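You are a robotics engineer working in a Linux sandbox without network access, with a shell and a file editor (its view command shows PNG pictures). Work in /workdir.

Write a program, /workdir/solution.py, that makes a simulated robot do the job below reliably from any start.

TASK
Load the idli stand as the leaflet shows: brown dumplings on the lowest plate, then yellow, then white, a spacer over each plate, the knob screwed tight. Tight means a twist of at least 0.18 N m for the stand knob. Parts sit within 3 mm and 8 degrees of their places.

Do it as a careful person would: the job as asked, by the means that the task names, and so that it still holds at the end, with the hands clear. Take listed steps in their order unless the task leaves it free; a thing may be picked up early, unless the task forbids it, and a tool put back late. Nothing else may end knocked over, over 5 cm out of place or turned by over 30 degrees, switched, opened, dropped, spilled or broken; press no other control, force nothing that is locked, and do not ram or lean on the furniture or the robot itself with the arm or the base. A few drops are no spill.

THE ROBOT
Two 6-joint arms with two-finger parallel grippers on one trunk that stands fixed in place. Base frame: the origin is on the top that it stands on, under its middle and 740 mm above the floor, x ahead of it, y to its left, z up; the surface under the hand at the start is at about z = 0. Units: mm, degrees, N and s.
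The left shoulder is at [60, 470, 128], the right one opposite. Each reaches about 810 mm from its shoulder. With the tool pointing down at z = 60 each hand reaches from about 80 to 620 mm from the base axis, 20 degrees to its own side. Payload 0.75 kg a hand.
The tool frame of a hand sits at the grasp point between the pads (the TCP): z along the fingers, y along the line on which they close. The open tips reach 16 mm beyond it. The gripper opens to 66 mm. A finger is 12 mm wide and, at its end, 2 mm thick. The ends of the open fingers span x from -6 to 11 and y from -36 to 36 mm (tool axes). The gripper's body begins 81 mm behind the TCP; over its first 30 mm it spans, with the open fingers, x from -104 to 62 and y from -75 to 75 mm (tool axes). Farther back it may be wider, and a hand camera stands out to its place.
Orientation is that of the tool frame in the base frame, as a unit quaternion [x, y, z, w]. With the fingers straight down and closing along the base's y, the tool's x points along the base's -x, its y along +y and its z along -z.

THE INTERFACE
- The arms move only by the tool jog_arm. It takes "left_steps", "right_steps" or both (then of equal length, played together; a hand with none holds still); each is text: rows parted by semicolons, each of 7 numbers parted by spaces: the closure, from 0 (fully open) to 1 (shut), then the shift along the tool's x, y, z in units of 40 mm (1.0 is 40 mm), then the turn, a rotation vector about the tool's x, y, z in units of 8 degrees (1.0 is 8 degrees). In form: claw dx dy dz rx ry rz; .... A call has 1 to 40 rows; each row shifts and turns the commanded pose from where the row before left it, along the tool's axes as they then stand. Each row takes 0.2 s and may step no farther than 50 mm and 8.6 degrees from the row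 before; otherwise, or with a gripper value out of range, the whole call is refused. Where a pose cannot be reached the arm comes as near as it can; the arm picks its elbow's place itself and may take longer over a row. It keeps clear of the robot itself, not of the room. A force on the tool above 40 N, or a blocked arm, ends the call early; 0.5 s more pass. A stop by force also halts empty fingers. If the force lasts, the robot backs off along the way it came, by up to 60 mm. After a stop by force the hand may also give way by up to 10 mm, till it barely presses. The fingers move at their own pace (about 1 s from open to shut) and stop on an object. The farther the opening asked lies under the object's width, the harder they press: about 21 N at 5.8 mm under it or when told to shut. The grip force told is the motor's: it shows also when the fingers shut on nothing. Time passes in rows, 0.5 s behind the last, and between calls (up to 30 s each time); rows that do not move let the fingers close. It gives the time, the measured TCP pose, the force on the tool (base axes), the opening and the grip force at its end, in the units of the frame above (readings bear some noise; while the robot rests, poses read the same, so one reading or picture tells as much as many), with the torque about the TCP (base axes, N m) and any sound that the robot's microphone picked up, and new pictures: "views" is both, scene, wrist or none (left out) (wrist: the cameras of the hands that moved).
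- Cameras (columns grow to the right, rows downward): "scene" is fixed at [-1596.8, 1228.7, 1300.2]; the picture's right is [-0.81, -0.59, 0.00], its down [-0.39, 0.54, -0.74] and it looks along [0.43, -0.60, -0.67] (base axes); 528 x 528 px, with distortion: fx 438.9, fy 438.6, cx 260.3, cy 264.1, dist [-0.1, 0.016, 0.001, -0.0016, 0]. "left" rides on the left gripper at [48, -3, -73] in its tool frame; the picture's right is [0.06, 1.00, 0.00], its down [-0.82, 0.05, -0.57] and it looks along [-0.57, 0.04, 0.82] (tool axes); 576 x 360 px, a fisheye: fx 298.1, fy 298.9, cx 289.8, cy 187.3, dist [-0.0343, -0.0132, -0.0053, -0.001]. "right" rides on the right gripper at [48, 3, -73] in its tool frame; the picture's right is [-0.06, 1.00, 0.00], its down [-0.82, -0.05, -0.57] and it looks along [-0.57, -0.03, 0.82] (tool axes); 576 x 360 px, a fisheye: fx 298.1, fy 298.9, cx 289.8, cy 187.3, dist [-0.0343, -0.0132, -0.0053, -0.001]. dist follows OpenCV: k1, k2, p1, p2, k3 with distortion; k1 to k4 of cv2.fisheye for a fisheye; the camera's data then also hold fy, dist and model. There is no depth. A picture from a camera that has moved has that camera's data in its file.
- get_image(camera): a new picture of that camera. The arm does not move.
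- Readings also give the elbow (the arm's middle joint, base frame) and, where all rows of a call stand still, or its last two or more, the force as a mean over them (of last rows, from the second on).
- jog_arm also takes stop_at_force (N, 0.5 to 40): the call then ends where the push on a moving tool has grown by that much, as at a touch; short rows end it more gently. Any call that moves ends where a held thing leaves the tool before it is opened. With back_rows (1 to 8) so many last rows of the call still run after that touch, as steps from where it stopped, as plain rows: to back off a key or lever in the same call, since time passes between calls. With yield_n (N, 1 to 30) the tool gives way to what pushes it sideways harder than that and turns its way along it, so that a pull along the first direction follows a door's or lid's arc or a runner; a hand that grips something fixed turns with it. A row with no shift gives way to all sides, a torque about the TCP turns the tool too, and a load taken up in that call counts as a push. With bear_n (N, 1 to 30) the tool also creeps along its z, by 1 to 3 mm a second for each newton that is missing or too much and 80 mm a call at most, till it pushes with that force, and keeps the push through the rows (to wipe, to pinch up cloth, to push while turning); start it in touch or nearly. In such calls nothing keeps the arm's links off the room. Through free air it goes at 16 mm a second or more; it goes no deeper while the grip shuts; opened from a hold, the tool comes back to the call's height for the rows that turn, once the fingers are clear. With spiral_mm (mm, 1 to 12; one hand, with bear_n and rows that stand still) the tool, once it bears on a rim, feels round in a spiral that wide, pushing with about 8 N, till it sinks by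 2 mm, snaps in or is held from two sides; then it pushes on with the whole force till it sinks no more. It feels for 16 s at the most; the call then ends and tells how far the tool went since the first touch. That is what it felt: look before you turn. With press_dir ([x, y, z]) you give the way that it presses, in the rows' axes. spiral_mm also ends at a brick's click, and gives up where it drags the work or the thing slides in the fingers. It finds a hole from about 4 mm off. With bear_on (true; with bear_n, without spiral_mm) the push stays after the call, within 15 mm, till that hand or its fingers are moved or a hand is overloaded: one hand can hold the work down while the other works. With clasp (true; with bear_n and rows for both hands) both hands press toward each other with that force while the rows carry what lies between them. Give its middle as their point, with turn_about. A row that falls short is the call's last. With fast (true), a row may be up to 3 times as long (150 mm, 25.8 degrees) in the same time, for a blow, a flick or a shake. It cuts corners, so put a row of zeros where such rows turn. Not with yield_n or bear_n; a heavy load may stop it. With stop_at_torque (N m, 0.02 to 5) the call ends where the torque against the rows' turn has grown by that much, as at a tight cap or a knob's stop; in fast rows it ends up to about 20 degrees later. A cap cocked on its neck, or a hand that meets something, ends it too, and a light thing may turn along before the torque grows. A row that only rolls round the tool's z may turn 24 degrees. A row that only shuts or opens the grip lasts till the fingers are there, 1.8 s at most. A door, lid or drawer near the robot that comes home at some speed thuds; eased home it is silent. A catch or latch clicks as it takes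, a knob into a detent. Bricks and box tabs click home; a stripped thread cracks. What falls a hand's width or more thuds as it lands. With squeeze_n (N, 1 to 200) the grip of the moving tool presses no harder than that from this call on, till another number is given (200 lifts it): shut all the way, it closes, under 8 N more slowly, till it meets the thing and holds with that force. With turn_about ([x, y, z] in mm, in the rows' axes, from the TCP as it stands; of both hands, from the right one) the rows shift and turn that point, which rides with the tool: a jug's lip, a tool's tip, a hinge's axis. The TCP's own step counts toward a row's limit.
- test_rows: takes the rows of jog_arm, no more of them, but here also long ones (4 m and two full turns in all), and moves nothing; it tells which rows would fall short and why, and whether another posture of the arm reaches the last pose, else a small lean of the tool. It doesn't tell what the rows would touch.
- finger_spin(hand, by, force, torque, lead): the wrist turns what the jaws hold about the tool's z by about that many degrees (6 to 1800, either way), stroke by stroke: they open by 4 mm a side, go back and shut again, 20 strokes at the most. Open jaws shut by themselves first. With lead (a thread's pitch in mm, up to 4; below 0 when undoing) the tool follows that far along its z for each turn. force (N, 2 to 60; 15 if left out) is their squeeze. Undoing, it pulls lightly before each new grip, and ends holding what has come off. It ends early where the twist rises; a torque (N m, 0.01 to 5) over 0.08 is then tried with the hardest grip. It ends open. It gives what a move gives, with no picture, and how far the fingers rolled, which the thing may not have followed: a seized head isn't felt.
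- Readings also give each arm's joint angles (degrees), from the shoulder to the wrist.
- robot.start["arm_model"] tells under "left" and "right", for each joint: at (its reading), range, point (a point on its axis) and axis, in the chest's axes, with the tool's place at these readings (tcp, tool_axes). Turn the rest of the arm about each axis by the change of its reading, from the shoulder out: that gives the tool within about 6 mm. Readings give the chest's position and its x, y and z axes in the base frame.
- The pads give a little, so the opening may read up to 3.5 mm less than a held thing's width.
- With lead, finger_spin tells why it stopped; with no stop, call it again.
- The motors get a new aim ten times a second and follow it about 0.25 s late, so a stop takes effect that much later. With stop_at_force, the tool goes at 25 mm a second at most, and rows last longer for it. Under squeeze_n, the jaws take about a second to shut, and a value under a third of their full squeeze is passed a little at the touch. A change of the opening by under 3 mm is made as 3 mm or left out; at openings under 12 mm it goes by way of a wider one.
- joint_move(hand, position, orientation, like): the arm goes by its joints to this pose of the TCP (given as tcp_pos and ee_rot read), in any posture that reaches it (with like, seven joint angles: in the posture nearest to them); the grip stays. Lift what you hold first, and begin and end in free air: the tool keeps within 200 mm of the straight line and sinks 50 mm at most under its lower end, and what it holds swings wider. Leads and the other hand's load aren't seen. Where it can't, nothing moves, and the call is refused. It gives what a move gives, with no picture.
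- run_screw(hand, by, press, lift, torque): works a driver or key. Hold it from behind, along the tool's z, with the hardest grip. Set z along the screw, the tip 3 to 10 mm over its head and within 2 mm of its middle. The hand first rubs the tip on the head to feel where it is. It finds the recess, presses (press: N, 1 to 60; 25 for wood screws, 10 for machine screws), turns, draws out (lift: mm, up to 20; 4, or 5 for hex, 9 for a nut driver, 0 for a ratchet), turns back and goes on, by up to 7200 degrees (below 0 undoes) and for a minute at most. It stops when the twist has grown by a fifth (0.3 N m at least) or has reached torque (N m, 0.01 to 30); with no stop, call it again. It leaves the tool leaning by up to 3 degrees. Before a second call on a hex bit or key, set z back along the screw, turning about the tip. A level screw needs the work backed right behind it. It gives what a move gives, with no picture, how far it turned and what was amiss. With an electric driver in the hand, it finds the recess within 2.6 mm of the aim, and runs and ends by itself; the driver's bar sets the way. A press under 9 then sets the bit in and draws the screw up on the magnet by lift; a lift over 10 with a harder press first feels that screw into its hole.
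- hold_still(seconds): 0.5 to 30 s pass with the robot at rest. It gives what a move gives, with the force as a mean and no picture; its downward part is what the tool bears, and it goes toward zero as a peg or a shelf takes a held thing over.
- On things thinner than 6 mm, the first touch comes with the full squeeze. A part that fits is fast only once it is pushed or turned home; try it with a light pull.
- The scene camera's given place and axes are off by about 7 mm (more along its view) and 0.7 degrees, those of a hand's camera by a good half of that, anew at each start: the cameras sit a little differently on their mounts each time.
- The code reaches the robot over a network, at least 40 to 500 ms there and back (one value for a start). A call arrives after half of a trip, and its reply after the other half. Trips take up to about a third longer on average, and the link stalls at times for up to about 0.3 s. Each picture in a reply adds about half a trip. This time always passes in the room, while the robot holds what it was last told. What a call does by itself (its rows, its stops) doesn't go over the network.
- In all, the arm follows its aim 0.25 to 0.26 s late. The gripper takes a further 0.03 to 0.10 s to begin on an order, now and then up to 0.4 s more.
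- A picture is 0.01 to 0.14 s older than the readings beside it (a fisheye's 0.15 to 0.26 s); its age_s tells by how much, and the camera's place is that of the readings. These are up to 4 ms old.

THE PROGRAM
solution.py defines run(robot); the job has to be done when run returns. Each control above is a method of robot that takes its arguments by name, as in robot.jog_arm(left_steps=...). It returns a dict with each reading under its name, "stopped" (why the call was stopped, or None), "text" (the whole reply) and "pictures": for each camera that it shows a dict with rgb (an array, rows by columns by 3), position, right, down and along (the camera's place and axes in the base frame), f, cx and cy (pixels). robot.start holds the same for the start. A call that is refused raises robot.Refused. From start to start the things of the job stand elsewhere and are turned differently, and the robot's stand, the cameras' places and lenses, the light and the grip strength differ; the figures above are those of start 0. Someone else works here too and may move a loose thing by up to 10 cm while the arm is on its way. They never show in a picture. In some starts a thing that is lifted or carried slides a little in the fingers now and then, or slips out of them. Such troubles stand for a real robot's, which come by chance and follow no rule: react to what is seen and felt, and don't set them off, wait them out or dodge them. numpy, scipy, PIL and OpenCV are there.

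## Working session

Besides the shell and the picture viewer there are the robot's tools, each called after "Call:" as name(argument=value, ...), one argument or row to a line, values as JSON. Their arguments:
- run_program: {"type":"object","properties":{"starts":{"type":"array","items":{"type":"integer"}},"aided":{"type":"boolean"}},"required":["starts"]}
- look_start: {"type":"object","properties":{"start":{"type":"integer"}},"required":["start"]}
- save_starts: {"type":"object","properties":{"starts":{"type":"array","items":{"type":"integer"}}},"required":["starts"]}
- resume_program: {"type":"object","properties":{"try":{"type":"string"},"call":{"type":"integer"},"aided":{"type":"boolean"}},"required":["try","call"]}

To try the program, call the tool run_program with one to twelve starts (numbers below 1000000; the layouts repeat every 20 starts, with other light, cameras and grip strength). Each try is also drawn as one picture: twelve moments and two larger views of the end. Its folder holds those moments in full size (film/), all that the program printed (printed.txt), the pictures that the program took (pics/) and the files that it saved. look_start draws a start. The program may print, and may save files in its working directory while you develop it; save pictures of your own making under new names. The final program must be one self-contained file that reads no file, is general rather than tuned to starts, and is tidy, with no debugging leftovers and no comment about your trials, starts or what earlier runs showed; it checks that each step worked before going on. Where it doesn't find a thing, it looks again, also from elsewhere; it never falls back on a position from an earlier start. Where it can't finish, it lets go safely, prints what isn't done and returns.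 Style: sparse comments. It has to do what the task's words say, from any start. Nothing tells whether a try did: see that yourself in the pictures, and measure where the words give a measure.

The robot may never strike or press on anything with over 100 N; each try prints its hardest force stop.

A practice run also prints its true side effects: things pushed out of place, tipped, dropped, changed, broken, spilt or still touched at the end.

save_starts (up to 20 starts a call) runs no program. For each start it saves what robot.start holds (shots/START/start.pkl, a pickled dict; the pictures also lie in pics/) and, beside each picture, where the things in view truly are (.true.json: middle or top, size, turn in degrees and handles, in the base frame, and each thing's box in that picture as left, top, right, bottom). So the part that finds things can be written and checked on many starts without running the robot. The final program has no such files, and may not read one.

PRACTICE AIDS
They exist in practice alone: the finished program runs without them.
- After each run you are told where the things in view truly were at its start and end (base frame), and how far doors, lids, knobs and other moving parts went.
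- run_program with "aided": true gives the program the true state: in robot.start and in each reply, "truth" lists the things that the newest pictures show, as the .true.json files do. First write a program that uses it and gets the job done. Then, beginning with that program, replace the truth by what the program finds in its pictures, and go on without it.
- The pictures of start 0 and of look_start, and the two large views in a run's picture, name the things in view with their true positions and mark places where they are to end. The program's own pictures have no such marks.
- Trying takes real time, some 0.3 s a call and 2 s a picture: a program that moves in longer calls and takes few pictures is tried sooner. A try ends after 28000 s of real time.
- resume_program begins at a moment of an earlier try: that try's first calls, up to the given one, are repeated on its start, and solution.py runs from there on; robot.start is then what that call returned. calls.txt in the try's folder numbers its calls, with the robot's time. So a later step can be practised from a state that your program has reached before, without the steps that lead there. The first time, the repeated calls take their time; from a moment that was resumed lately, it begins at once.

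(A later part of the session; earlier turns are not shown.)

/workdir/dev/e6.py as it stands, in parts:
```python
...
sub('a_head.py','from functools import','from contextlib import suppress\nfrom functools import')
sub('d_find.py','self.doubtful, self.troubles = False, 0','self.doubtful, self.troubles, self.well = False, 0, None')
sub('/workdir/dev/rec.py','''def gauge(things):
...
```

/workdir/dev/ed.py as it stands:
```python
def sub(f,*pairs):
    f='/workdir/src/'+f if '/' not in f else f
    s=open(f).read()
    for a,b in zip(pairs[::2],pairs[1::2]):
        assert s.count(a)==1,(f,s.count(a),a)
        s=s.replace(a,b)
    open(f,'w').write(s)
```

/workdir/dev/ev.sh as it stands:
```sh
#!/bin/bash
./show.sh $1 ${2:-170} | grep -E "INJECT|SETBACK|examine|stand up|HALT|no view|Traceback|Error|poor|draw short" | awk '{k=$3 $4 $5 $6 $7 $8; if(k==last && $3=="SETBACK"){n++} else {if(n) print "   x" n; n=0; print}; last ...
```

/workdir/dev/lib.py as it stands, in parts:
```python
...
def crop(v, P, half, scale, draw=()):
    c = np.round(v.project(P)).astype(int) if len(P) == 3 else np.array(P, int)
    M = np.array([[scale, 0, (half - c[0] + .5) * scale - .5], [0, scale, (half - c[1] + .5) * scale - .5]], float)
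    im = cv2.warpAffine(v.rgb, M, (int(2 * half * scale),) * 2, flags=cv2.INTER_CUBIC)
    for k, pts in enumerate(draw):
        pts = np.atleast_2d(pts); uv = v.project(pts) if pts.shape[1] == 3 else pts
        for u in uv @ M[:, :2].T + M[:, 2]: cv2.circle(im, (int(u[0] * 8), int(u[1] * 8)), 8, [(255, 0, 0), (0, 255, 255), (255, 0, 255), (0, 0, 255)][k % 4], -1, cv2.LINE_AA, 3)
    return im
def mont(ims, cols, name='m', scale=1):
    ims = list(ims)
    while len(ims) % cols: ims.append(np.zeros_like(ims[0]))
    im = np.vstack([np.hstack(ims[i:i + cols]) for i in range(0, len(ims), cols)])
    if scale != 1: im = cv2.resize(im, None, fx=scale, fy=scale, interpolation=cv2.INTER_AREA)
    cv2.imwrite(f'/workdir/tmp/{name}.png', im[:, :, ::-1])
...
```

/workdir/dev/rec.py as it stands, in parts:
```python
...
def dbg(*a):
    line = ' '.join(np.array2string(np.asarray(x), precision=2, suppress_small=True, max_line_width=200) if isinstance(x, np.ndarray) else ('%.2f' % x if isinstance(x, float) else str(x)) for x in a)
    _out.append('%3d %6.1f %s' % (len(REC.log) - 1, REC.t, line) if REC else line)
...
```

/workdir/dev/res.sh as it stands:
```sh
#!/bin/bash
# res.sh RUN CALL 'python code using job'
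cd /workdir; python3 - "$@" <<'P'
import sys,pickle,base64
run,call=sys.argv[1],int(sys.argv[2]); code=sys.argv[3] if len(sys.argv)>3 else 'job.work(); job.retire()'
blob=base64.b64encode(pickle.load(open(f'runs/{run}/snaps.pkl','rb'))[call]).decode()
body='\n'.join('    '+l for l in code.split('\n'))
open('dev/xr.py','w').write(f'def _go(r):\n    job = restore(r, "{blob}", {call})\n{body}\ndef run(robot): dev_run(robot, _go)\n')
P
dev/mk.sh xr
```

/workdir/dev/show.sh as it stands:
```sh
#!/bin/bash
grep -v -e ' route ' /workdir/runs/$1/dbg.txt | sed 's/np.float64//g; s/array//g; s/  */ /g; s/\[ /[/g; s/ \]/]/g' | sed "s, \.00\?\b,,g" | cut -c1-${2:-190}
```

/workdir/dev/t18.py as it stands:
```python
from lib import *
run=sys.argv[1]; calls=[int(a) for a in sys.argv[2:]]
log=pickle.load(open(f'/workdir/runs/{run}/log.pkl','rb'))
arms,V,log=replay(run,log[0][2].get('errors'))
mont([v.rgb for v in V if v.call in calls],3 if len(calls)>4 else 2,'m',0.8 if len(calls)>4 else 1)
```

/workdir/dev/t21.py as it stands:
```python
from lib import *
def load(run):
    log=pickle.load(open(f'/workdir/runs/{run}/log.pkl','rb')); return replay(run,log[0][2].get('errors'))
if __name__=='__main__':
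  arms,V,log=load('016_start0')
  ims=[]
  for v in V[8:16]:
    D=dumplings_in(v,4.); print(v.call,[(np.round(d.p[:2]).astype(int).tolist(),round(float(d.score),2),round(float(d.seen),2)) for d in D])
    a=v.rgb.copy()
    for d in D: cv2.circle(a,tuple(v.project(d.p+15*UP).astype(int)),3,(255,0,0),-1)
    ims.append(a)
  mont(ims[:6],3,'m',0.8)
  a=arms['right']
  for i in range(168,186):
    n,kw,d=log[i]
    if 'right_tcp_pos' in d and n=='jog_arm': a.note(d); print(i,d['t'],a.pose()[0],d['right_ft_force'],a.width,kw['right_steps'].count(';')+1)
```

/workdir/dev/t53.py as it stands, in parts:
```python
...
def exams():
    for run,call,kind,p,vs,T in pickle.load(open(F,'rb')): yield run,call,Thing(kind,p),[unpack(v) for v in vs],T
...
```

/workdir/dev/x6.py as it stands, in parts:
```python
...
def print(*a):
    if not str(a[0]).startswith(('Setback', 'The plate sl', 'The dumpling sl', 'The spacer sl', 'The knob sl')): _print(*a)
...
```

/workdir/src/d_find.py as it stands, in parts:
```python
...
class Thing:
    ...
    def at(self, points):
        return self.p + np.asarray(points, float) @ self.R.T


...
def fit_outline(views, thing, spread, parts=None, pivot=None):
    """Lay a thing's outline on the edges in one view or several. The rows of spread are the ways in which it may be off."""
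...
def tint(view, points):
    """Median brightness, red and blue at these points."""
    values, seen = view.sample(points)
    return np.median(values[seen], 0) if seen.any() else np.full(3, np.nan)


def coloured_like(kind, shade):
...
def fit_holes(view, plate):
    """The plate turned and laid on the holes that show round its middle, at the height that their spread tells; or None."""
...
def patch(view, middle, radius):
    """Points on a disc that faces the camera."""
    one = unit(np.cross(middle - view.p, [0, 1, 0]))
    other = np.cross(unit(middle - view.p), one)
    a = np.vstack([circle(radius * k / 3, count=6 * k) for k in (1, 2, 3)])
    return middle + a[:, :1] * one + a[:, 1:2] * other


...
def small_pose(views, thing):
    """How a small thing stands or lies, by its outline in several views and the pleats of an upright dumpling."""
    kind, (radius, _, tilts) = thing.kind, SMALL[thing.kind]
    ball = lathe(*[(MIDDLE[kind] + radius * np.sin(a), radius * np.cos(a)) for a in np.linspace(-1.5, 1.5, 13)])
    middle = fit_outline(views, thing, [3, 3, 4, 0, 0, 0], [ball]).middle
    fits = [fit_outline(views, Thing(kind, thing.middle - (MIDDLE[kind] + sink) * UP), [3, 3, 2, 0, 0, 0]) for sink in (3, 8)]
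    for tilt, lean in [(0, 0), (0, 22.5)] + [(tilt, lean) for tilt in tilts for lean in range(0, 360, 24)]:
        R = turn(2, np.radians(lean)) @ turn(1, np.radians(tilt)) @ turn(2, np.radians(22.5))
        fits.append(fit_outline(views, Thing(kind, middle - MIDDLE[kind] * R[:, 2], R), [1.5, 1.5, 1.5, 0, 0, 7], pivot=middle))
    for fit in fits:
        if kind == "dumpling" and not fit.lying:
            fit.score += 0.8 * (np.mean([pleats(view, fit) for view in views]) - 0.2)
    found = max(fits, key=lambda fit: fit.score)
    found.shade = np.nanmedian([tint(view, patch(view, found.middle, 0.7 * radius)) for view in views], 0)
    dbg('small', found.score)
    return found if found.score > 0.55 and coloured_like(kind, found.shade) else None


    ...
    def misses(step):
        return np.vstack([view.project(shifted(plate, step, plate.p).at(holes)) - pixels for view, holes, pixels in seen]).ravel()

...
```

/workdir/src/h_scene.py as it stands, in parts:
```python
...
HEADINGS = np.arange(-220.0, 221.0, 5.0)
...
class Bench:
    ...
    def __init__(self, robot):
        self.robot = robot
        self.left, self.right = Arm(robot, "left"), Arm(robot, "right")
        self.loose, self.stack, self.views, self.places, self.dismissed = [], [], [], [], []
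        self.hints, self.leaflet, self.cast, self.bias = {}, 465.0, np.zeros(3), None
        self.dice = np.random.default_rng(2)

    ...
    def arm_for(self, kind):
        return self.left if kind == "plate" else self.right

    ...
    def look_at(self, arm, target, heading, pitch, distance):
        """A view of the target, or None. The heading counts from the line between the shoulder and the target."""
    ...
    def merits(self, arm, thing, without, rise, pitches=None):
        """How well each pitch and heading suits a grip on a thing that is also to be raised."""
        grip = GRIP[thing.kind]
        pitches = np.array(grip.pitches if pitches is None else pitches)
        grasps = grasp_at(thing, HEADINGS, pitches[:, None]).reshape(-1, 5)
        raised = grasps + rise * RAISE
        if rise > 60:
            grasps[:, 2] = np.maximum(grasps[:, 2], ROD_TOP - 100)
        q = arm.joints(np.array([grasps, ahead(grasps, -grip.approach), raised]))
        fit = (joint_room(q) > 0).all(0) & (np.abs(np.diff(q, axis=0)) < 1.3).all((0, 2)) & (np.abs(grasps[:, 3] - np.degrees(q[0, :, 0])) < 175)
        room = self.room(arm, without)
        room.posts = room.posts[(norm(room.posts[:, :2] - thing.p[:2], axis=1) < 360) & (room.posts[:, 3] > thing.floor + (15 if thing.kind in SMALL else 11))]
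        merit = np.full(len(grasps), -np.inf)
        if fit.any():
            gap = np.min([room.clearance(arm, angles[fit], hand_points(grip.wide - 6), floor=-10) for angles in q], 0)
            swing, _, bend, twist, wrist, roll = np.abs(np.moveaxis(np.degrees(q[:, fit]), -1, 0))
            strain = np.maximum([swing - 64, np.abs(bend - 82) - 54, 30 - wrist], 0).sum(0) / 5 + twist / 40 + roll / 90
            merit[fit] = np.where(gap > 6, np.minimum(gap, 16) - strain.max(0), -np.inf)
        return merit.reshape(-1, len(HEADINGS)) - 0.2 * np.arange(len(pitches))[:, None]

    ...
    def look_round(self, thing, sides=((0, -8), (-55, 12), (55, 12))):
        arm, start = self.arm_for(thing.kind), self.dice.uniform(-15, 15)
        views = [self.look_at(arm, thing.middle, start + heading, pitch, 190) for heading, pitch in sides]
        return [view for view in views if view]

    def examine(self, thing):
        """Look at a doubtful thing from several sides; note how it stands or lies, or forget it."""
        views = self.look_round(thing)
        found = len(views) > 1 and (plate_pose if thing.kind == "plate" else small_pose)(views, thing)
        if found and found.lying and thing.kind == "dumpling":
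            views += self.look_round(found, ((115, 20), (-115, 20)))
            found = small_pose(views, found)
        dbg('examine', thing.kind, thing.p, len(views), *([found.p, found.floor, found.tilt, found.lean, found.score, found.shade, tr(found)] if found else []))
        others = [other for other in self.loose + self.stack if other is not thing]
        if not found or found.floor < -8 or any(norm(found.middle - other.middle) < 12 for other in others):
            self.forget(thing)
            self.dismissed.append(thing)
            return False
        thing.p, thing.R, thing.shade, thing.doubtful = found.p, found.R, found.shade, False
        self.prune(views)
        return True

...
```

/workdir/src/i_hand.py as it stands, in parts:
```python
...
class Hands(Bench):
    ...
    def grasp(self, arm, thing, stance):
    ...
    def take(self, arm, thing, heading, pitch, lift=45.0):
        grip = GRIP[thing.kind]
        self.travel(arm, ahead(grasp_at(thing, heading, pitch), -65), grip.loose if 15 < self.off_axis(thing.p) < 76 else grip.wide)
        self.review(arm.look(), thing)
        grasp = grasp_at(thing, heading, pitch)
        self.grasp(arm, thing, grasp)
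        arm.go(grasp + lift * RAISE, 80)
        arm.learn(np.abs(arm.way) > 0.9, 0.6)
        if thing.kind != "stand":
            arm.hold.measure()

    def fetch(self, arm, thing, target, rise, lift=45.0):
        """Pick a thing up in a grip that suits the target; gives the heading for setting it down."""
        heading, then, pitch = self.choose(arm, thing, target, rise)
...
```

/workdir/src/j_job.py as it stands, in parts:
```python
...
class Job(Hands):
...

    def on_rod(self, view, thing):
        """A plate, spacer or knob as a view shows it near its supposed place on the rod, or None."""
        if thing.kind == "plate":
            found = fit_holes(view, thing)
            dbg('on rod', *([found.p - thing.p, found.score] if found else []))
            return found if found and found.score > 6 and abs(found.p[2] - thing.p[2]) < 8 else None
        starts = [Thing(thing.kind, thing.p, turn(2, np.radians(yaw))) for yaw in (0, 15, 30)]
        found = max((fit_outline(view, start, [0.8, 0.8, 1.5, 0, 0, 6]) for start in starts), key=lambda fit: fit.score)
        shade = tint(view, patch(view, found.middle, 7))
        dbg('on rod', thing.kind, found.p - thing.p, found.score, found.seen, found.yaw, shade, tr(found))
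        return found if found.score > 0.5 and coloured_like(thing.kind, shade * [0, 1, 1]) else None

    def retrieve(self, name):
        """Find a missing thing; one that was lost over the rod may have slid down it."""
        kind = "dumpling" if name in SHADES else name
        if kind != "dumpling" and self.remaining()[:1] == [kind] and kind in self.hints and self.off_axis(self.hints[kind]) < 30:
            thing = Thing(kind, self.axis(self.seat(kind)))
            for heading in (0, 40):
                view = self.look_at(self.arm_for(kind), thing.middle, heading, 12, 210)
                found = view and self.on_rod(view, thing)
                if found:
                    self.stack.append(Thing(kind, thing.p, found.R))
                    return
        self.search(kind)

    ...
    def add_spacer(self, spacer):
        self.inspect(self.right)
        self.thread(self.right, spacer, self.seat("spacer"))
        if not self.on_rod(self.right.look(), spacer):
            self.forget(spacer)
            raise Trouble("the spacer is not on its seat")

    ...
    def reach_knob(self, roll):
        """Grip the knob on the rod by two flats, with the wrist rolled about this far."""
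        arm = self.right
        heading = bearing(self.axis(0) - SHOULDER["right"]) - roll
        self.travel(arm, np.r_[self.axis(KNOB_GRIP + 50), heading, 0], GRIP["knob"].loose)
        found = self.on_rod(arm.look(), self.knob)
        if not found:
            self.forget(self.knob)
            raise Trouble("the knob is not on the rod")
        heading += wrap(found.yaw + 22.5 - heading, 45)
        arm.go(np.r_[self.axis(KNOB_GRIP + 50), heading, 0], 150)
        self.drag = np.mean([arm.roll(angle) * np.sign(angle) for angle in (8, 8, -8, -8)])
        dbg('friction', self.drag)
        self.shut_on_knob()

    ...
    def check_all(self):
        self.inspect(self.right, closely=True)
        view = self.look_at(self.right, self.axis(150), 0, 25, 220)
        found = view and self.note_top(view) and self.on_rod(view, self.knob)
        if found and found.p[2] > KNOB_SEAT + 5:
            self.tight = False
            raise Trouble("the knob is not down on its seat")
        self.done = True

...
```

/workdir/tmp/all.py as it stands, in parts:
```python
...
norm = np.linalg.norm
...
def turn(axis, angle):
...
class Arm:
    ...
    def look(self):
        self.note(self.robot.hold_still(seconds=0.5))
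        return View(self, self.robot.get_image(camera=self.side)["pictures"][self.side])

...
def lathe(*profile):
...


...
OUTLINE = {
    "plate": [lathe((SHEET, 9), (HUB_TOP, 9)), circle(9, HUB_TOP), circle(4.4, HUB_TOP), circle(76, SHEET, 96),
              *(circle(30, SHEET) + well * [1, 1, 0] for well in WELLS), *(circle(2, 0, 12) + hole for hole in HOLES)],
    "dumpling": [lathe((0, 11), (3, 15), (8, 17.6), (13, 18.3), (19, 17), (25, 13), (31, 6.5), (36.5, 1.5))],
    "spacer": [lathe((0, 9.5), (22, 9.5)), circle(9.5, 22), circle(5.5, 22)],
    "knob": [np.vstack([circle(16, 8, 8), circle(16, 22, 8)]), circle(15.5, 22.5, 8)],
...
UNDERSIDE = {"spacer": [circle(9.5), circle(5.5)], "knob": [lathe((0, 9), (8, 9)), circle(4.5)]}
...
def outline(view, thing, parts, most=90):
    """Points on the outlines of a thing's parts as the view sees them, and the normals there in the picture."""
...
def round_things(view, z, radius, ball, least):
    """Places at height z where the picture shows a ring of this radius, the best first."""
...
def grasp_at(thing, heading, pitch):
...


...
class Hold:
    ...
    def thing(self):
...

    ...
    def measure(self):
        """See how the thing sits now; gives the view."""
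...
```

View /workdir/tmp/m1.png

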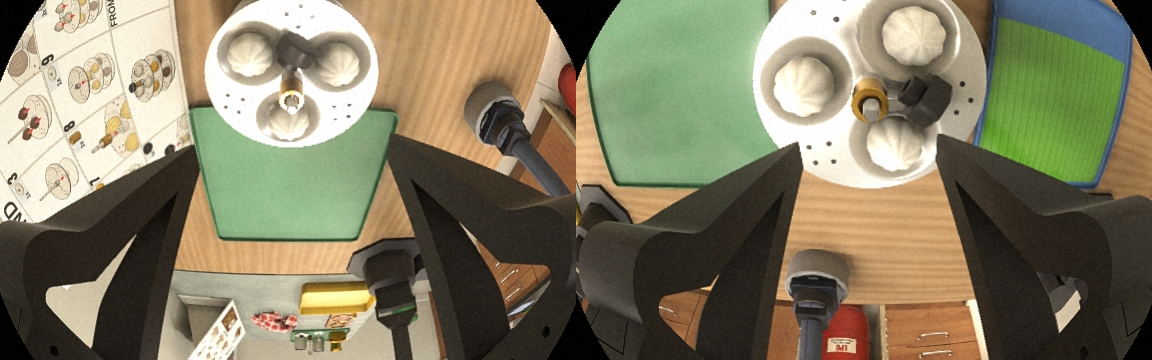

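View /workdir/tmp/m.png

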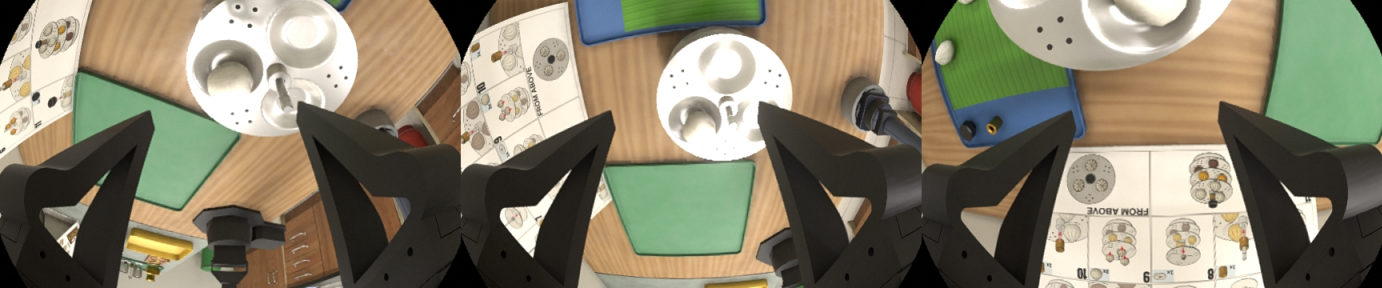

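```bash
cd /workdir/dev; python3 t53.py 036_start125 036_start128 036_start127 036_start122 035_start118; sed -i 's/^E=\[e for e in exams() if e\[2\].kind==.dumpling.\]/E=[e for e in exams() if e[2].kind=="dumpling" and any(a in e[0] for a in sys.argv[1:])]/; s/Pool(8)/Pool(2)/' t56.py; python3 t56.py 036_ 035_; ./ev.sh 036_start127 200 | cut -c1-160;  ./ev.sh 036_start122 200 | cut -c1-160
```

```text
127
036_start125 301 n3 z8 U 0.91 0.35 z5 | L 0.72 0.32 z1 ln-120 | yellow tilt0 eU 1.1 eL 9.6
036_start125 534 n3 z129 U 0.50 -0.14 z127 | L 0.53 0.22 z123 ln-223 | white  tilt108 eU 8.7 eL 2.0
036_start125 871 n3 z129 U 0.47 -0.10 z128 | L 0.54 0.32 z124 ln-225 | white  tilt106 eU 8.2 eL 2.2
036_start125 933 n3 z129 U 0.47 -0.14 z128 | L 0.53 0.23 z124 ln-220 | white  tilt106 eU 8.4 eL 1.8
036_start125 1214 n3 z129 U 0.45 -0.14 z128 | L 0.53 0.29 z123 ln-225 | white  tilt106 eU 8.0 eL 2.5
036_start128 374 n3 z8 U 0.90 0.29 z5 | L 0.84 0.07 z1 ln1 | yellow tilt0 eU 0.6 eL 8.8
036_start127 180 n3 z8 U 0.97 0.33 z5 | L 0.80 0.25 z0 ln-143 | brown  tilt0 eU 0.3 eL 9.8
036_start127 383 n5 z8 U 0.77 -0.01 z5 | L 0.84 0.17 z0 ln-173 | yellow tilt128 eU 10.1 eL 1.0
036_start127 458 n5 z26 U 0.77 0.02 z5 | L 0.86 0.19 z0 ln-172 | yellow tilt128 eU 10.1 eL 0.8
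036_start127 486 n5 z26 U 0.45 0.05 z11 | L 0.42 0.08 z9 ln-269 | yellow tilt128 eU 17.8 eL 13.9
036_start127 519 n5 z8 U 0.76 0.01 z5 | L 0.85 0.19 z0 ln-178 | yellow tilt128 eU 10.2 eL 1.1
036_start127 546 n5 z26 U 0.77 0.01 z5 | L 0.86 0.18 z0 ln-186 | yellow tilt128 eU 10.4 eL 0.7
036_start127 578 n5 z8 U 0.76 0.03 z5 | L 0.84 0.19 z0 ln-180 | yellow tilt128 eU 10.2 eL 0.8
036_start127 616 n5 z32 U 0.80 -0.00 z9 | L 0.47 0.15 z15 ln-169 | 
036_start127 644 n3 z13 U 0.91 0.34 z5 | L 0.72 0.33 z1 ln-145 | yellow tilt0 eU 1.4 eL 9.4
036_start122 313 n3 z8 U 0.92 0.34 z4 | L 0.75 0.26 z-1 ln-91 | brown  tilt0 eU 0.5 eL 10.4
035_start118 85 n5 z31 U 0.71 0.02 z11 | L 0.51 0.06 z13 ln-114 | yellow tilt128 eU 12.4 eL 11.9
035_start118 118 n5 z32 U 0.57 0.06 z13 | L 0.30 0.17 z22 ln-164 | 
035_start118 146 n3 z13 U 0.89 0.43 z6 | L 0.68 0.39 z1 ln-144 | yellow tilt0 eU 1.3 eL 8.5
164 251.6 INJECT dumpling [341.07 -369. 56.09]
164 251.6 SETBACK injected drop 
180 274.9 examine dumpling [343.93 -395.01 7.8] 3 [345.91 -396.79 4.52] 4.52 0.00 -22.50 1.08 [4.54 0.25 -0.25] T(-0.1 0.2 -0.2 t0)
221 338.2 INJECT spacer [372.53 -175.31 119.23]
221 338.2 SETBACK injected drop 
237 362.6 examine spacer [380.9 -184.81 4.5] 3 [380.33 -185.43 0.33] 0.33 0.00 -22.50 0.88 [4.06 0.39 -0.84] T(-0.2 0.5 -0.3 t0)
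286 427.0 INJECT plate [356.15 127.84 104.59]
286 427.0 SETBACK injected drop 
302 450.9 examine plate [372.83 161.52 4.] 3 [373.04 161.33 3.99] 3.99 0.07 -17.35 12 [0. 0. 0.] T(-0.8 -0.3 0.0 y-1 t0)
362 532.9 INJECT dumpling [288.48 -151.48 220.83]
362 532.9 SETBACK injected drop 
383 568.7 examine dumpling [236.59 -181.72 7.8] 5 [247.62 -182.06 25.84] 0.21 128.00 -172.73 0.84 [4.84 0.23 -0.9] T(0.2 0.9 -0.3 t128)
430 644.5 stand up dumpling 128.00 -172.73 37.76 210.00 -20 [277.83 -326.08 4.] 65.00 -20
438 662.5 SETBACK the dumpling was missed by the fingers 
458 704.5 examine dumpling [247.37 -182.49 25.84] 5 [248.65 -181.55 25.86] 0.22 128.00 -171.84 0.86 [4.83 0.23 -0.9] T(0.1 0.6 -0.3 t128)
458 704.5 stand up dumpling 128.00 -171.84 37.83 210.00 -20 [277.83 -326.08 4.] 60.00 -20
466 729.7 SETBACK the dumpling was missed by the fingers 
486 771.2 examine dumpling [248.3 -182.27 25.86] 5 [249.45 -180.82 25.96] 0.32 128.00 -172.24 0.85 [4.8 0.23 -0.89] T(0.3 0.8 -0.4 t128)
486 771.2 stand up dumpling 128.00 -172.24 37.85 210.00 -20 [277.83 -326.08 4.] 60.00 -20
497 799.6 SETBACK the dumpling is not in the fingers 
519 842.3 examine dumpling [239.2 -181.34 7.8] 5 [250.37 -180.37 25.73] 0.09 128.00 -177.74 0.85 [4.82 0.23 -0.89] T(0.6 0.9 -0.2 t128)
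519 842.3 stand up dumpling 128.00 -177.74 37.63 205.00 -20 [277.83 -326.08 4.] 65.00 -20
527 867.0 SETBACK the dumpling was missed by the fingers 
546 904.1 examine dumpling [249.85 -181.22 25.73] 5 [251.03 -179.95 25.88] 0.24 128.00 -185.49 0.86 [4.82 0.23 -0.89] T(-0.1 0.5 -0.4 t128)
546 904.1 stand up dumpling 128.00 -185.49 37.08 200.00 -20 [277.83 -326.08 4.] 65.00 -20
556 931.0 SETBACK the dumpling is not in the fingers 
578 973.5 examine dumpling [241.04 -175.93 7.8] 5 [252.32 -177.8 25.84] 0.20 128.00 -186.57 0.84 [4.81 0.23 -0.9] T(-0.5 0.1 -0.3 t128)
578 973.5 stand up dumpling 128.00 -186.57 36.77 85.00 20 [277.83 -326.08 4.] -35.00 20
616 1044.3 examine dumpling [272.41 -335.42 31.8] 5 [271.94 -335.8 29.67] 4.03 128.00 53.17 0.85 [4.81 0.22 -0.91] T(-0.5 -0.2 -0.2 t128)
616 1044.3 stand up dumpling 128.00 53.17 -7.74 55.00 -46 [208.96 -251.3 4.] 170.00 52
644 1099.4 examine dumpling [215.75 -252.81 12.58] 3 [217.28 -253.54 5.06] 5.06 0.00 20.67 1.01 [4.82 0.23 -0.9] T(0.5 0.7 -0.8 t0)
879 1405.8 INJECT knob [304.46 -78.38 193.91]
879 1405.8 SETBACK injected drop 
 92 134.6 INJECT plate [286.51 -28.73 199.42]
 92 134.6 SETBACK injected drop 
114 163.9 examine plate [301.25 49.62 4.] 3 [300.83 49.09 4.55] 4.55 8.02 -226.43 12 [0. 0. 0.] T(-0.3 -0.4 0.6 y-0 t8)
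142 204.8 SETBACK the stand has been moved 
163 237.3 examine plate [296.57 210.86 6.04] 3 [296.63 210.88 4.1] 4.10 0.14 -2.85 12 [0. 0. 0.] T(0.3 0.0 -0.1 y0 t0)
297 428.5 INJECT dumpling [293.28 -168.8 50.77]
297 428.5 SETBACK injected drop 
313 452.0 examine dumpling [304.01 -183.28 7.8] 3 [304.75 -183.37 3.86] 3.86 0.00 -22.50 1.03 [4.67 0.26 -0.22] T(0.2 0.2 0.4 t0)
521 725.0 INJECT spacer [397.45 -144.67 121.54]
521 725.0 SETBACK injected drop 
537 747.3 examine spacer [435.59 -163.25 4.5] 3 [430.1 -162.36 3.6] 3.60 0.00 1.52 0.91 [4.17 0.19 -0.82] T(-0.0 0.5 0.4 t0)
751 1020.6 INJECT knob [385.5 -189.49 134.47]
751 1020.6 SETBACK injected drop 
767 1042.4 examine knob [408.45 -197.43 3.5] 3 [408.61 -197.26 -7.93] -7.93 0.00 -22.50 0.56 [4.01 0.01 -0.11] T(-1.7 -1.5 14.4 t54)
789 1065.8 SETBACK there is no free way for the right hand 
808 1092.1 examine knob [403.76 -300.4 8.59] 3
820 1109.8 examine knob [389.01 -316.61 3.5] 3 [387.58 -315.17 5.26] 5.26 0.00 -0.28 0.82 [4.17 0.03 -0.07] T(0.7 -0.5 -0.8 t0)
```

```bash
cd /workdir/dev; awk '$1>=430 && $1<=560' ../runs/036_start127/dbg.txt | grep -E "shut|refind|inhand|SETB" | cut -c1-160; awk '$1>=767 && $1<=810' ../runs/036_start122/dbg.txt | grep -v route | cut -c1-170; python3 t18.py 036_start127 434 493 497; cat ../src/b_arm.py
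```

```text
430  644.5 refind dumpling [-0.77  0.5   0.  ] 0.77 1.00 T(0.0 -0.8 0.4 t0)
435  653.5 refind dumpling [-0.26 -0.43  0.  ] 0.84 1.00 T(0.5 1.0 -0.3 t128)
437  661.4 shut 41.00 [ 4.01 -4.8   0.16]
438  662.5 SETBACK the dumpling was missed by the fingers 
463  720.8 refind dumpling [-0.35 -0.72  0.  ] 0.83 1.00 T(0.5 0.8 -0.3 t128)
465  728.7 shut 42.10 [ 3.9  -4.91 -0.29]
466  729.7 SETBACK the dumpling was missed by the fingers 
491  788.1 refind dumpling [-0.36 -0.91  0.  ] 0.83 1.00 T(0.8 1.0 -0.4 t128)
494  796.9 shut 39.80 [ 4.02 -4.39  0.5 ]
497  799.6 SETBACK the dumpling is not in the fingers 
524  858.1 refind dumpling [-0.52 -0.85  0.  ] 0.83 1.00 T(1.1 1.2 -0.2 t128)
526  866.0 shut 40.60 [ 1.98 -4.   -2.06]
527  867.0 SETBACK the dumpling was missed by the fingers 
551  920.4 refind dumpling [-0.61 -0.55  0.  ] 0.84 1.00 T(0.4 0.8 -0.4 t128)
553  928.2 shut 38.60 [ 2.59 -3.86 -0.48]
556  931.0 SETBACK the dumpling is not in the fingers 
767 1042.4 small 0.56
767 1042.4 examine knob [ 408.45 -197.43    3.5 ] 3 [ 408.61 -197.26   -7.93] -7.93 0.00 -22.50 0.56 [ 4.01  0.01 -0.11] T(-1.7 -1.5 14.4 t54)
767 1042.4 SNAP 767 16
770 1047.5 sight right plate [-0.08 -0.02  0.  ] 0.80 0.99 57.41 12 0.32 T(-0.2 -0.7 0.0 y0 t0)
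772 1048.8 sight left plate [ 0.93 -0.78  0.  ] 0.68 1.00 57.65 11 1.17 T(-1.2 0.1 0.0 y0 t0)
772 1048.8 inspect [ 0.4 -0.1  0. ] 0.63 1.00 white off 1.2 -0.2 z 142 tilt 0
772 1048.8 inspect [1.17 0.45 0.  ] 0.73 1.00 white off 1.0 0.4 z 141 tilt 0
772 1048.8 inspect [1.45 0.37 0.  ] 0.85 1.00 white off 1.7 0.8 z 142 tilt 0
772 1048.8 choose right knob 10.94 15.59 40.00 60.00 0
776 1053.9 refind knob [ 2.23 -1.14  0.  ] 0.50 1.00 T(-3.9 -0.3 14.4 t54)
785 1062.1 settled 8
786 1063.2 shut 29.00 [0.69 0.29 1.64]
789 1065.8 inhand knob [-3.99 -0.47  2.31] [ -0.25 -12.37  -3.93] 0.43 0.32 T(-5.7 -1.4 17.0 t53)
789 1065.8 SETBACK there is no free way for the right hand 
793 1070.9 inhand knob [-2.6  -0.33  0.89] [ 0.09 -6.23 -0.57] 0.60 0.54 T(-3.7 -1.1 20.2 t64)
794 1072.7 settled 0
794 1072.7 leave knob [ 403.76 -300.4     8.59] miss [-0.05  1.36  0.61] T(-3.3 -0.6 20.0 t64)
798 1079.6 SNAP 798 16
808 1092.1 small 0.26
808 1092.1 examine knob [ 403.76 -300.4     8.59] 3
808 1092.1 SNAP 808 16


# ---------------------------------------------------------------- arms

FULL_OPEN = 66.1
RAISE = np.array([0, 0, 1.0, 0, 0])
FRICTION = np.radians([0.24, 0.48, 0.36, 0.03, 0.02, 0.16])


class Arm:
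    """One arm. A stance is the tool's true x, y, z, heading and pitch, with the jaws level."""

    def __init__(self, robot, side):
        self.robot, self.side = robot, side
        self.errors = np.zeros(len(DOUBT))
        self.closure, self.hold, self.barred = 0.0, None, []
        self.note(robot.start)
        self.restart()

    def note(self, reply):
        self.reply = reply
        self.read_p = np.array(reply[self.side + "_tcp_pos"], float)
        self.read_R = Rotation.from_quat(reply[self.side + "_ee_rot"]).as_matrix()
        self.q = inverse(self.side, self.read_p, self.read_R)
        self.width = float(reply[self.side + "_gripper_width"])

    def restart(self):
        self.command, self.goal, self.way = self.q, self.q, np.zeros(6)

    def pose(self, q=None):
        return true_pose(self.side, self.q if q is None else q, self.errors)

    def joints(self, stances):
        """The joint readings at which the tool truly has these stances."""
        stances = np.asarray(stances, float)
        q = ideal = inverse(self.side, stances[..., :3], facing(stances[..., 3], stances[..., 4]))
        for _ in range(4):
            q = q + wrap(ideal - inverse(self.side, *self.pose(q)), 2 * np.pi)
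        return q

    def stance(self):
        p, R = self.pose(self.goal)
        swing = np.degrees(self.goal[0])
        heading = swing + wrap(bearing(R[:, 1]) - 90 - swing)
        return np.r_[p, heading, np.degrees(np.arctan2(R[:, 2] @ level(heading), -R[2, 2]))]

    def line(self, start, end):
        return self.joints(np.linspace(start, end, int(norm((end - start) * [1, 1, 1, 2.5, 2.5]) / 9) + 2))

    def steps(self, commands):
        p, R = forward(self.side, commands)[:2]
        back = np.swapaxes(R[:-1], 1, 2)
        shifts = np.einsum("nij,nj->ni", back, np.diff(p, axis=0))
        return np.c_[shifts / 40, Rotation.from_matrix(back @ R[1:]).as_rotvec(degrees=True) / 8]

    def send(self, commands, **options):
        """Play joint commands as rows of tool steps."""
        commands = np.vstack([self.command, commands])
        steps = self.steps(commands)
        pieces = (np.maximum(norm(steps[:, :3], axis=1) / 1.2, norm(steps[:, 3:], axis=1) / 1.03) + 1).astype(int)
        commands = np.vstack([np.linspace(a, b, n + 1)[1:] for a, b, n in zip(commands, commands[1:], pieces)])
        for first in range(0, len(commands), 40):
            part = np.vstack([self.command, commands[first:first + 40]])
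            rows = "; ".join(" ".join("%.5f" % v for v in (self.closure, *step)) for step in self.steps(part))
            self.note(self.robot.jog_arm(**{self.side + "_steps": rows}, **options))
            self.command = part[-1]
            short = any(key.startswith(self.side + " hand out of reach") for key in self.reply)
            if self.reply["stopped"] or short:
                reason = self.reply["stopped"] or "out of reach"
                dbg('HALT', reason, [self.reply[k] for k in self.reply if 'reach' in k])
                if short or "arm on" in reason:
                    self.barred.append(self.q)
                self.note(self.robot.hold_still(seconds=0.5))
                self.restart()
                raise Trouble("the %s hand was stopped: %s" % (self.side, reason))

    def follow(self, path, speed):
        """Run along joint waypoints, easing in and out and leading each joint by its friction."""
        path = np.vstack([self.goal, path])
        steps = self.steps(path)
        length = np.r_[0, np.cumsum(np.maximum(40 * norm(steps[:, :3], axis=1), 40 * norm(steps[:, 3:], axis=1)) + 1e-6)]
        count = int(np.ceil(length[-1] / (0.2 * speed))) + 2
        pace = np.minimum(np.minimum(np.arange(1, count + 1) / 2, np.arange(count, 0, -1) / 2.5), 1)
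        at = np.cumsum(pace) / pace.sum() * length[-1]
        points = np.stack([np.interp(at, length, path[:, j]) for j in range(6)], 1)
        ways = np.clip(np.diff(np.vstack([path[0], points]), axis=0) * LEVER / 0.05, -1, 1)
        self.goal, self.way = path[-1], ways[-1]
        self.send(points + FRICTION * ways)

    def go(self, stance, speed=100.0, free=True):
        path = self.line(self.stance(), np.array(stance, float))[1:]
        if np.abs(np.diff(np.vstack([self.goal, path]), axis=0)).max() > 0.6 or path[-1, 2] < 0.15:
            raise Trouble("the %s arm can't make a straight move" % self.side)
        self.follow(path, speed)
        if free:
            self.learn(np.abs(self.way) > 0.9, 0.5)

    def learn(self, moved, gain):
        """The commanded pose and the load aren't told: infer their offset from where the joints came to rest."""
        lag = self.q - self.command
        self.command = self.command + gain * np.where(moved, lag + FRICTION * self.way, lag - np.clip(lag, -FRICTION, FRICTION))

    def miss(self):
        return self.pose()[0] - self.pose(self.goal)[0]

    def settle(self, tolerance, slack=1.0):
        """Work the joints through their friction till the tool is at the goal; its height may be off by the slack."""
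        stance = self.stance()
        for k in range(11):
            self.goal = self.joints(stance + np.clip(self.pose()[0][2] - stance[2], -slack, slack) * RAISE)
            if norm(self.miss()) < tolerance * (1 + 0.1 * k) and norm(self.pose()[1] - self.pose(self.goal)[1]) < 0.022:
                dbg('settled', k)
                return
            error = self.goal - self.q
            active = np.abs(error) * LEVER > 0.5 * tolerance
            self.way = np.where(active, np.sign(error), 0)
            self.send((self.goal + FRICTION * self.way)[None])
            self.learn(active, 0.4)

    def roll(self, angle):
        """Turn the wrist alone; gives the twist about the vertical that it then feels."""
        step = np.radians([0, 0, 0, 0, 0, angle])
        self.goal = self.goal + step
        self.send(self.command + np.linspace(0 * step, step, int(abs(angle) / 8.2) + 2)[1:])
        return self.reply[self.side + "_moment"][2]

    def grip(self, opening, squeeze=200):
        self.closure = float(np.clip(1 - opening / FULL_OPEN, 0, 1))
        self.send(self.command[None], squeeze_n=squeeze)

    def look(self):
        self.note(self.robot.hold_still(seconds=0.5))
        return View(self, self.robot.get_image(camera=self.side)["pictures"][self.side])
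```

View /workdir/tmp/m.png

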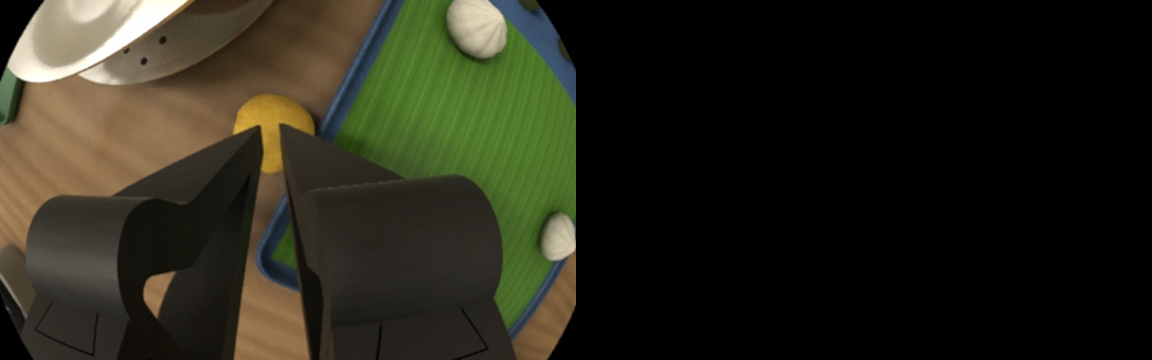

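```bash
cd /workdir; grep -h "on rod \(knob\|spacer\)" runs/03[2-6]*/dbg.txt | sed 's/\[[^]]*\]/V/' | awk '{print $5, $7}' | sort -k1,1 -k2,2n | awk '{a[$1]=a[$1]" "$2} END{for(k in a) print k, substr(a[k],1,330)}'
cd dev; cat > e.py <<'E'
from ed import sub
sub('d_find.py','''found.score > 0.55 and coloured_like''','''found.score > (0.5 if kind == "dumpling" else 0.55) and coloured_like''')
sub('h_scene.py','''            found = small_pose(views, found)
''','''            found = small_pose(views, found) or found
''','''self.loose, self.stack, self.views, self.places, self.dismissed = [], [], [], [], []''','''self.loose, self.stack, self.views, self.places, self.dismissed, self.misses = [], [], [], [], [], []''',
'''        return merit.reshape(-1, len(HEADINGS))''','''        for p, heading in self.misses:
            merit -= 8 * (norm(p - thing.middle) < 25) * np.cos(np.radians(grasps[:, 3] - heading))**2
        return merit.reshape(-1, len(HEADINGS))''',
'''"""How well each pitch and heading suits a grip on a thing that is also to be raised."""''','''"""How well each pitch and heading suits a grip on a thing that is also to be raised. A grip that has failed counts less."""''')
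sub('i_hand.py','''        grasp = grasp_at(thing, heading, pitch)
        self.grasp(arm, thing, grasp)
''','''        grasp = grasp_at(thing, heading, pitch)
        self.misses.append((thing.middle, heading))
        self.grasp(arm, thing, grasp)
''','''            arm.hold.measure()

    def fetch''','''            arm.hold.measure()
        self.misses.pop()

    def fetch''')
sub('j_job.py','''    def on_rod(self, view, thing):
        """A plate, spacer or knob as a view shows it near its supposed place on the rod, or None."""
        if thing.kind == "plate":
            found = fit_holes(view, thing)
            dbg('on rod', *([found.p - thing.p, found.score] if found else []))
            return found if found and found.score > 6 and abs(found.p[2] - thing.p[2]) < 8 else None
''','''    def on_rod(self, views, thing):
        """A plate, spacer or knob as these views show it near its supposed place on the rod, or None."""
        if thing.kind == "plate":
            fits = (fit_holes(view, thing) for view in views)
            return next((fit for fit in fits if fit and fit.score > 6 and abs(fit.p[2] - thing.p[2]) < 8), None)
''','''(fit_outline(view, start, [0.8''','''(fit_outline(views, start, [0.8''',
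'''        shade = tint(view, patch(view, found.middle, 7))
''','''        # Glare may brighten it, so only its hue counts.
        shade = np.mean([tint(view, patch(view, found.middle, 7)) for view in views], 0) * [0, 1, 1]
''','''coloured_like(thing.kind, shade * [0, 1, 1])''','''coloured_like(thing.kind, shade)''',
'''            for heading in (0, 40):
                view = self.look_at(self.arm_for(kind), thing.middle, heading, 12, 210)
                found = view and self.on_rod(view, thing)
                if found:
                    self.stack.append(Thing(kind, thing.p, found.R))
                    return
''','''            views = self.look_round(thing)
            found = views and self.on_rod(views, thing)
            if found:
                self.stack.append(Thing(kind, thing.p, found.R))
                return
''','''self.on_rod(self.right.look(), spacer)''','''self.on_rod([self.right.look()], spacer)''','''self.on_rod(arm.look(), self.knob)''','''self.on_rod([arm.look()], self.knob)''','''self.on_rod(view, self.knob)''','''self.on_rod([view], self.knob)''')
E
python3 e.py; cd ..; dev/res.sh 036_start128 787
```

```text
spacer  0.55 0.61 0.62 0.64 0.65 0.66 0.66 0.66 0.66 0.66 0.67 0.67 0.68 0.68 0.68 0.68 0.69 0.69 0.69 0.69 0.69 0.69 0.70 0.70 0.70 0.70 0.70 0.70 0.70 0.71 0.71 0.71 0.71 0.72 0.72 0.72 0.72 0.72 0.72 0.73 0.73 0.73 0.73 0.74 0.74 0.74 0.75 0.75 0.75 0.75 0.75 0.76 0.76 0.77 0.77
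knob  0.25 0.25 0.26 0.26 0.27 0.27 0.27 0.27 0.27 0.27 0.28 0.28 0.28 0.28 0.28 0.28 0.28 0.29 0.29 0.30 0.30 0.50 0.51 0.52 0.52 0.52 0.52 0.53 0.53 0.54 0.55 0.66 0.69 0.69 0.71 0.72 0.72 0.72 0.72 0.73 0.73 0.73 0.73 0.74 0.74 0.75 0.75 0.76 0.77 0.77 0.77 0.78 0.78 0.78 0.79 0.79 0.79 0.79 0.79 0.80 0.80 0.80 0.80 0.81 0.81 0.81
built xr
```

Call:
resume_program(
  try="036_start128",
  call=787,
  aided=true,
)

```text
start 128: the program ran to its end; ended at 2954 s after 1104 calls; force stops 0; side effects: none; picture: runs/037_start128/film.png
truly, at the start (base frame, mm): idli stand middle [327.0, -74.0, 92.0], turned -88.0 degrees; idli plate middle [249.0, 113.0, 18.0], turned -90.0 degrees; brown dumpling middle [218.0, -250.0, 23.0], turned -90.0 degrees; brown dumpling middle [287.0, -325.0, 23.0], turned -90.0 degrees; brown dumpling middle [356.0, -400.0, 23.0], turned -90.0 degrees; idli plate middle [249.0, 277.0, 18.0], turned -90.0 degrees; brass spacer middle [425.0, -288.0, 15.0], turned -90.0 degrees; yellow dumpling middle [287.0, -250.0, 23.0], turned -90.0 degrees; yellow dumpling middle [356.0, -325.0, 23.0], turned -90.0 degrees; yellow dumpling middle [218.0, -400.0, 23.0], turned -90.0 degrees; idli plate middle [391.0, 195.0, 18.0], turned -90.0 degrees; brass spacer middle [425.0, -343.0, 15.0], turned -90.0 degrees; white dumpling middle [356.0, -250.0, 23.0], turned -90.0 degrees; white dumpling middle [218.0, -325.0, 23.0], turned -90.0 degrees; white dumpling middle [287.0, -400.0, 23.0], turned -90.0 degrees; stand knob middle [425.0, -408.0, 16.0], turned -90.0 degrees
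truly, at the end (base frame, mm): idli stand middle [331.0, -72.0, 92.0], turned -89.0 degrees; idli plate middle [332.0, -72.0, 34.0], turned -63.0 degrees; brown dumpling middle [366.0, -95.0, 42.0], turned -86.0 degrees; idli plate middle [331.0, -72.0, 134.0], turned -64.0 degrees; idli plate middle [331.0, -72.0, 84.0], turned 115.0 degrees; white dumpling middle [333.0, -32.0, 142.0], turned -52.0 degrees; white dumpling middle [365.0, -97.0, 142.0], turned -148.0 degrees; white dumpling middle [294.0, -90.0, 141.0], turned -60.0 degrees; blue tray middle [320.0, -325.0, 7.0], turned -90.0 degrees; green tray middle [320.0, 195.0, 7.0], turned -90.0 degrees; leaflet middle [571.0, -85.0, 133.0], turned -90.0 degrees; yellow tray middle [155.0, 690.0, 18.0], turned -90.0 degrees
Setback: a knob is not to be found
Setback: a knob is not to be found
Setback: a knob is not to be found
Setback: a knob is not to be found
Setback: a knob is not to be found
Setback: a knob is not to be found
Setback: a knob is not to be found
Setback: a knob is not to be found
Setback: a knob is not to be found
Setback: a knob is not to be found
Setback: a knob is not to be found
Setback: a knob is not to be found
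Setback: a knob is not to be found
Setback: a knob is not to be found
Setback: a knob is not to be found
Setback: a knob is not to be found
Setback: a knob is not to be found
Setback: a knob is not to be found
Setback: a knob is not to be found
```

```bash
cd /workdir/dev; grep -v route ../runs/037_start128/dbg.txt | head -20 | cut -c1-170; cat > t58.py <<'E'
from t21 import *
arms,V,log=load('037_start128')
ims=[]
for v in V[3:9]:
    T=[t for t in v.truth if 'knob' in t['name']]
    R=round_things(v,125+14.5,14.5,True,0.2)
    print(v.call,T and T[0]['centre'],[(np.round(m).tolist(),round(float(s),2),np.round(tint(v,patch(v,m,10)),2).tolist()) for m,s in R if norm(m[:2]-[330,-102])<25])
    ims.append(crop(v,[330,-102,147],70,2.5))
mont(ims,6,'m',0.75)
E
python3 t58.py
```

```text
  0    0.0 SNAP 787 16
 10 1176.1 on rod knob [ 0.26 -0.78  0.52] 0.21 1.00 19.04 [ 0.    0.06 -0.13] T(-1.3 -28.7 -42.0 t86)
 22 1194.0 small 0.52
 22 1194.0 examine knob [ 335.69 -101.03  124.5 ] 3
 50 1242.0 small 0.43
 50 1242.0 examine knob [ 194.99 -211.17    3.5 ] 3
 84 1304.4 SETBACK a knob is not to be found 
 87 1309.8 SNAP 874 16
140 1398.4 SETBACK a knob is not to be found 
143 1403.6 SNAP 930 16
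197 1490.6 SETBACK a knob is not to be found 
200 1495.8 SNAP 987 16
254 1587.1 SETBACK a knob is not to be found 
257 1592.3 SNAP 1044 16
309 1676.7 SETBACK a knob is not to be found 
312 1681.9 SNAP 1099 16
365 1765.7 SETBACK a knob is not to be found 
368 1770.9 SNAP 1155 16
422 1855.0 SETBACK a knob is not to be found 
425 1860.2 SNAP 1212 16
13 [330.0, -102.0, 147.0] [([336.0, -101.0, 140.0], 0.53, [4.429999828338623, 0.05999999865889549, -0.10000000149011612])]
16 [330.0, -102.0, 147.0] [([335.0, -98.0, 140.0], 0.33, [4.210000038146973, 0.05999999865889549, -0.10999999940395355])]
19 [330.0, -102.0, 147.0] [([334.0, -99.0, 140.0], 0.51, [4.289999961853027, 0.05999999865889549, -0.09000000357627869])]
22 [330.0, -102.0, 147.0] [([332.0, -97.0, 140.0], 0.38, [4.329999923706055, 0.05999999865889549, -0.10999999940395355])]
25 [330.0, -102.0, 147.0] [([335.0, -99.0, 140.0], 0.4, [4.420000076293945, 0.07000000029802322, -0.10999999940395355])]
28 [330.0, -102.0, 147.0] [([336.0, -104.0, 140.0], 0.3, [4.179999828338623, 0.07000000029802322, -0.12999999523162842])]
```

View /workdir/tmp/m.png

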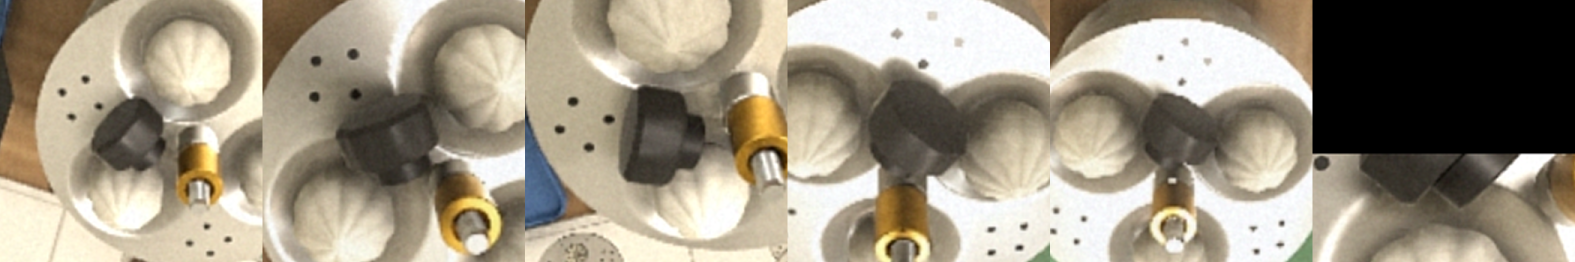

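```bash
cd /workdir/dev; cat > t59.py <<'E'
from t53 import *
import lib
from multiprocessing import Pool
L=[]
lib.dbg=lambda *a: L.append(a)
E=[e for e in exams() if e[2].kind in sys.argv[1].split(',')]
arms,V,log=load('037_start128')
if 'knob' in sys.argv[1]: E.append(('037',22,Thing('knob',[335.69,-101.03,124.5]),V[4:7],[dict(centre=np.array([329.,-101,147]),tilt=86)]))
def one(i):
    run,call,th,views,T=E[i]
    f=small_pose(views,th); mid={'dumpling':18.7,'spacer':11,'knob':11.5}[th.kind]; s=L[-1][1]
    if f and T:
        t=min(T,key=lambda t:norm(t['centre']-f.at([0,0,mid]))); e=t['centre']-f.at([0,0,mid]); good=norm(e)<3 and abs(t['tilt']-f.tilt)<5
    else: good=False
    if good and s>.62 or not T and not f: return None
    return '%s %d %s %s %.2f %s %s'%(run[-12:],call,th.kind[:2],'T' if T else '-',s,(np.round(e,1),t['tilt']) if f and T else '',(round(f.tilt),round(f.lean)) if f else None)
with Pool(2) as p:
    R=p.map(one,range(len(E))); print(len(R),'cases'); print('\n'.join(r for r in R if r))
E
python3 t59.py knob,spacer; cat > e.py <<'E'
from ed import sub
sub('d_find.py','''    for fit in fits:
        if kind == "dumpling" and not''','''    fits += [fit_outline(views, fit, [2.5, 2.5, 2.5, 0, 0, 7], pivot=fit.middle) for fit in sorted(fits, key=lambda fit: -fit.score)[:8]]
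    for fit in fits:
        if kind == "dumpling" and not''')
E
python3 e.py; python3 t59.py knob,spacer
```

```text
18 cases
036_start128 668 sp T 0.47  None
036_start122 767 kn T 0.56 (array([-1.7, -1.5, 14.4]), 54) (0, -22)
036_start122 808 kn T 0.30  None
037 22 kn T 0.52  None
18 cases
036_start128 668 sp T 0.49  None
036_start122 767 kn T 0.57 (array([-1.7, -1.6, 14.6]), 54) (0, -23)
036_start122 808 kn T 0.30  None
037 22 kn T 0.53  None
```

```bash
cd /workdir/dev; cat > t60.py <<'E'
from t21 import *
arms,V,log=load('037_start128'); views=V[4:7]
th=Thing('knob',[335.69,-101.03,124.5])
ball = lathe(*[(15 + 14.5 * np.sin(a), 14.5 * np.cos(a)) for a in np.linspace(-1.5, 1.5, 13)])
print(fit_outline(views, th, [3, 3, 4, 0, 0, 0], [ball]).middle)
best=[]
for lean in range(0,360,24):
    R = turn(2, np.radians(lean)) @ turn(1, np.radians(90)) @ turn(2, np.radians(22.5))
    m=np.array([329,-104,147.]); f=fit_outline(views,Thing('knob',m-15*R[:,2],R),[2,2,2,0,0,7],pivot=m); best.append(f)
f=max(best,key=lambda f:f.score); print(f.score,f.middle,f.lean)
g=fit_outline(views,f,[1,1,1,5,5,5],pivot=f.middle); print(g.score,g.middle,g.lean,g.tilt)
ims=[]
for h in (f,g):
  for v in views:
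    parts=OUTLINE['knob']
    if (v.p-h.middle)@h.R[:,2]<0: parts=parts[:1]+UNDERSIDE['knob']
    ims.append(crop(v,h.middle,45,3,[outline(v,h,parts)[0]]))
mont(ims,6,'m',.9)
E
python3 t60.py
```

```text
[ 332.26 -100.78  145.81]
0.5277817414134015 [ 330.82 -104.17  147.7 ] -120.78149143335371
0.6018277105728003 [ 330.61 -104.22  147.96] -120.28534777741255 86.45891108761376
```

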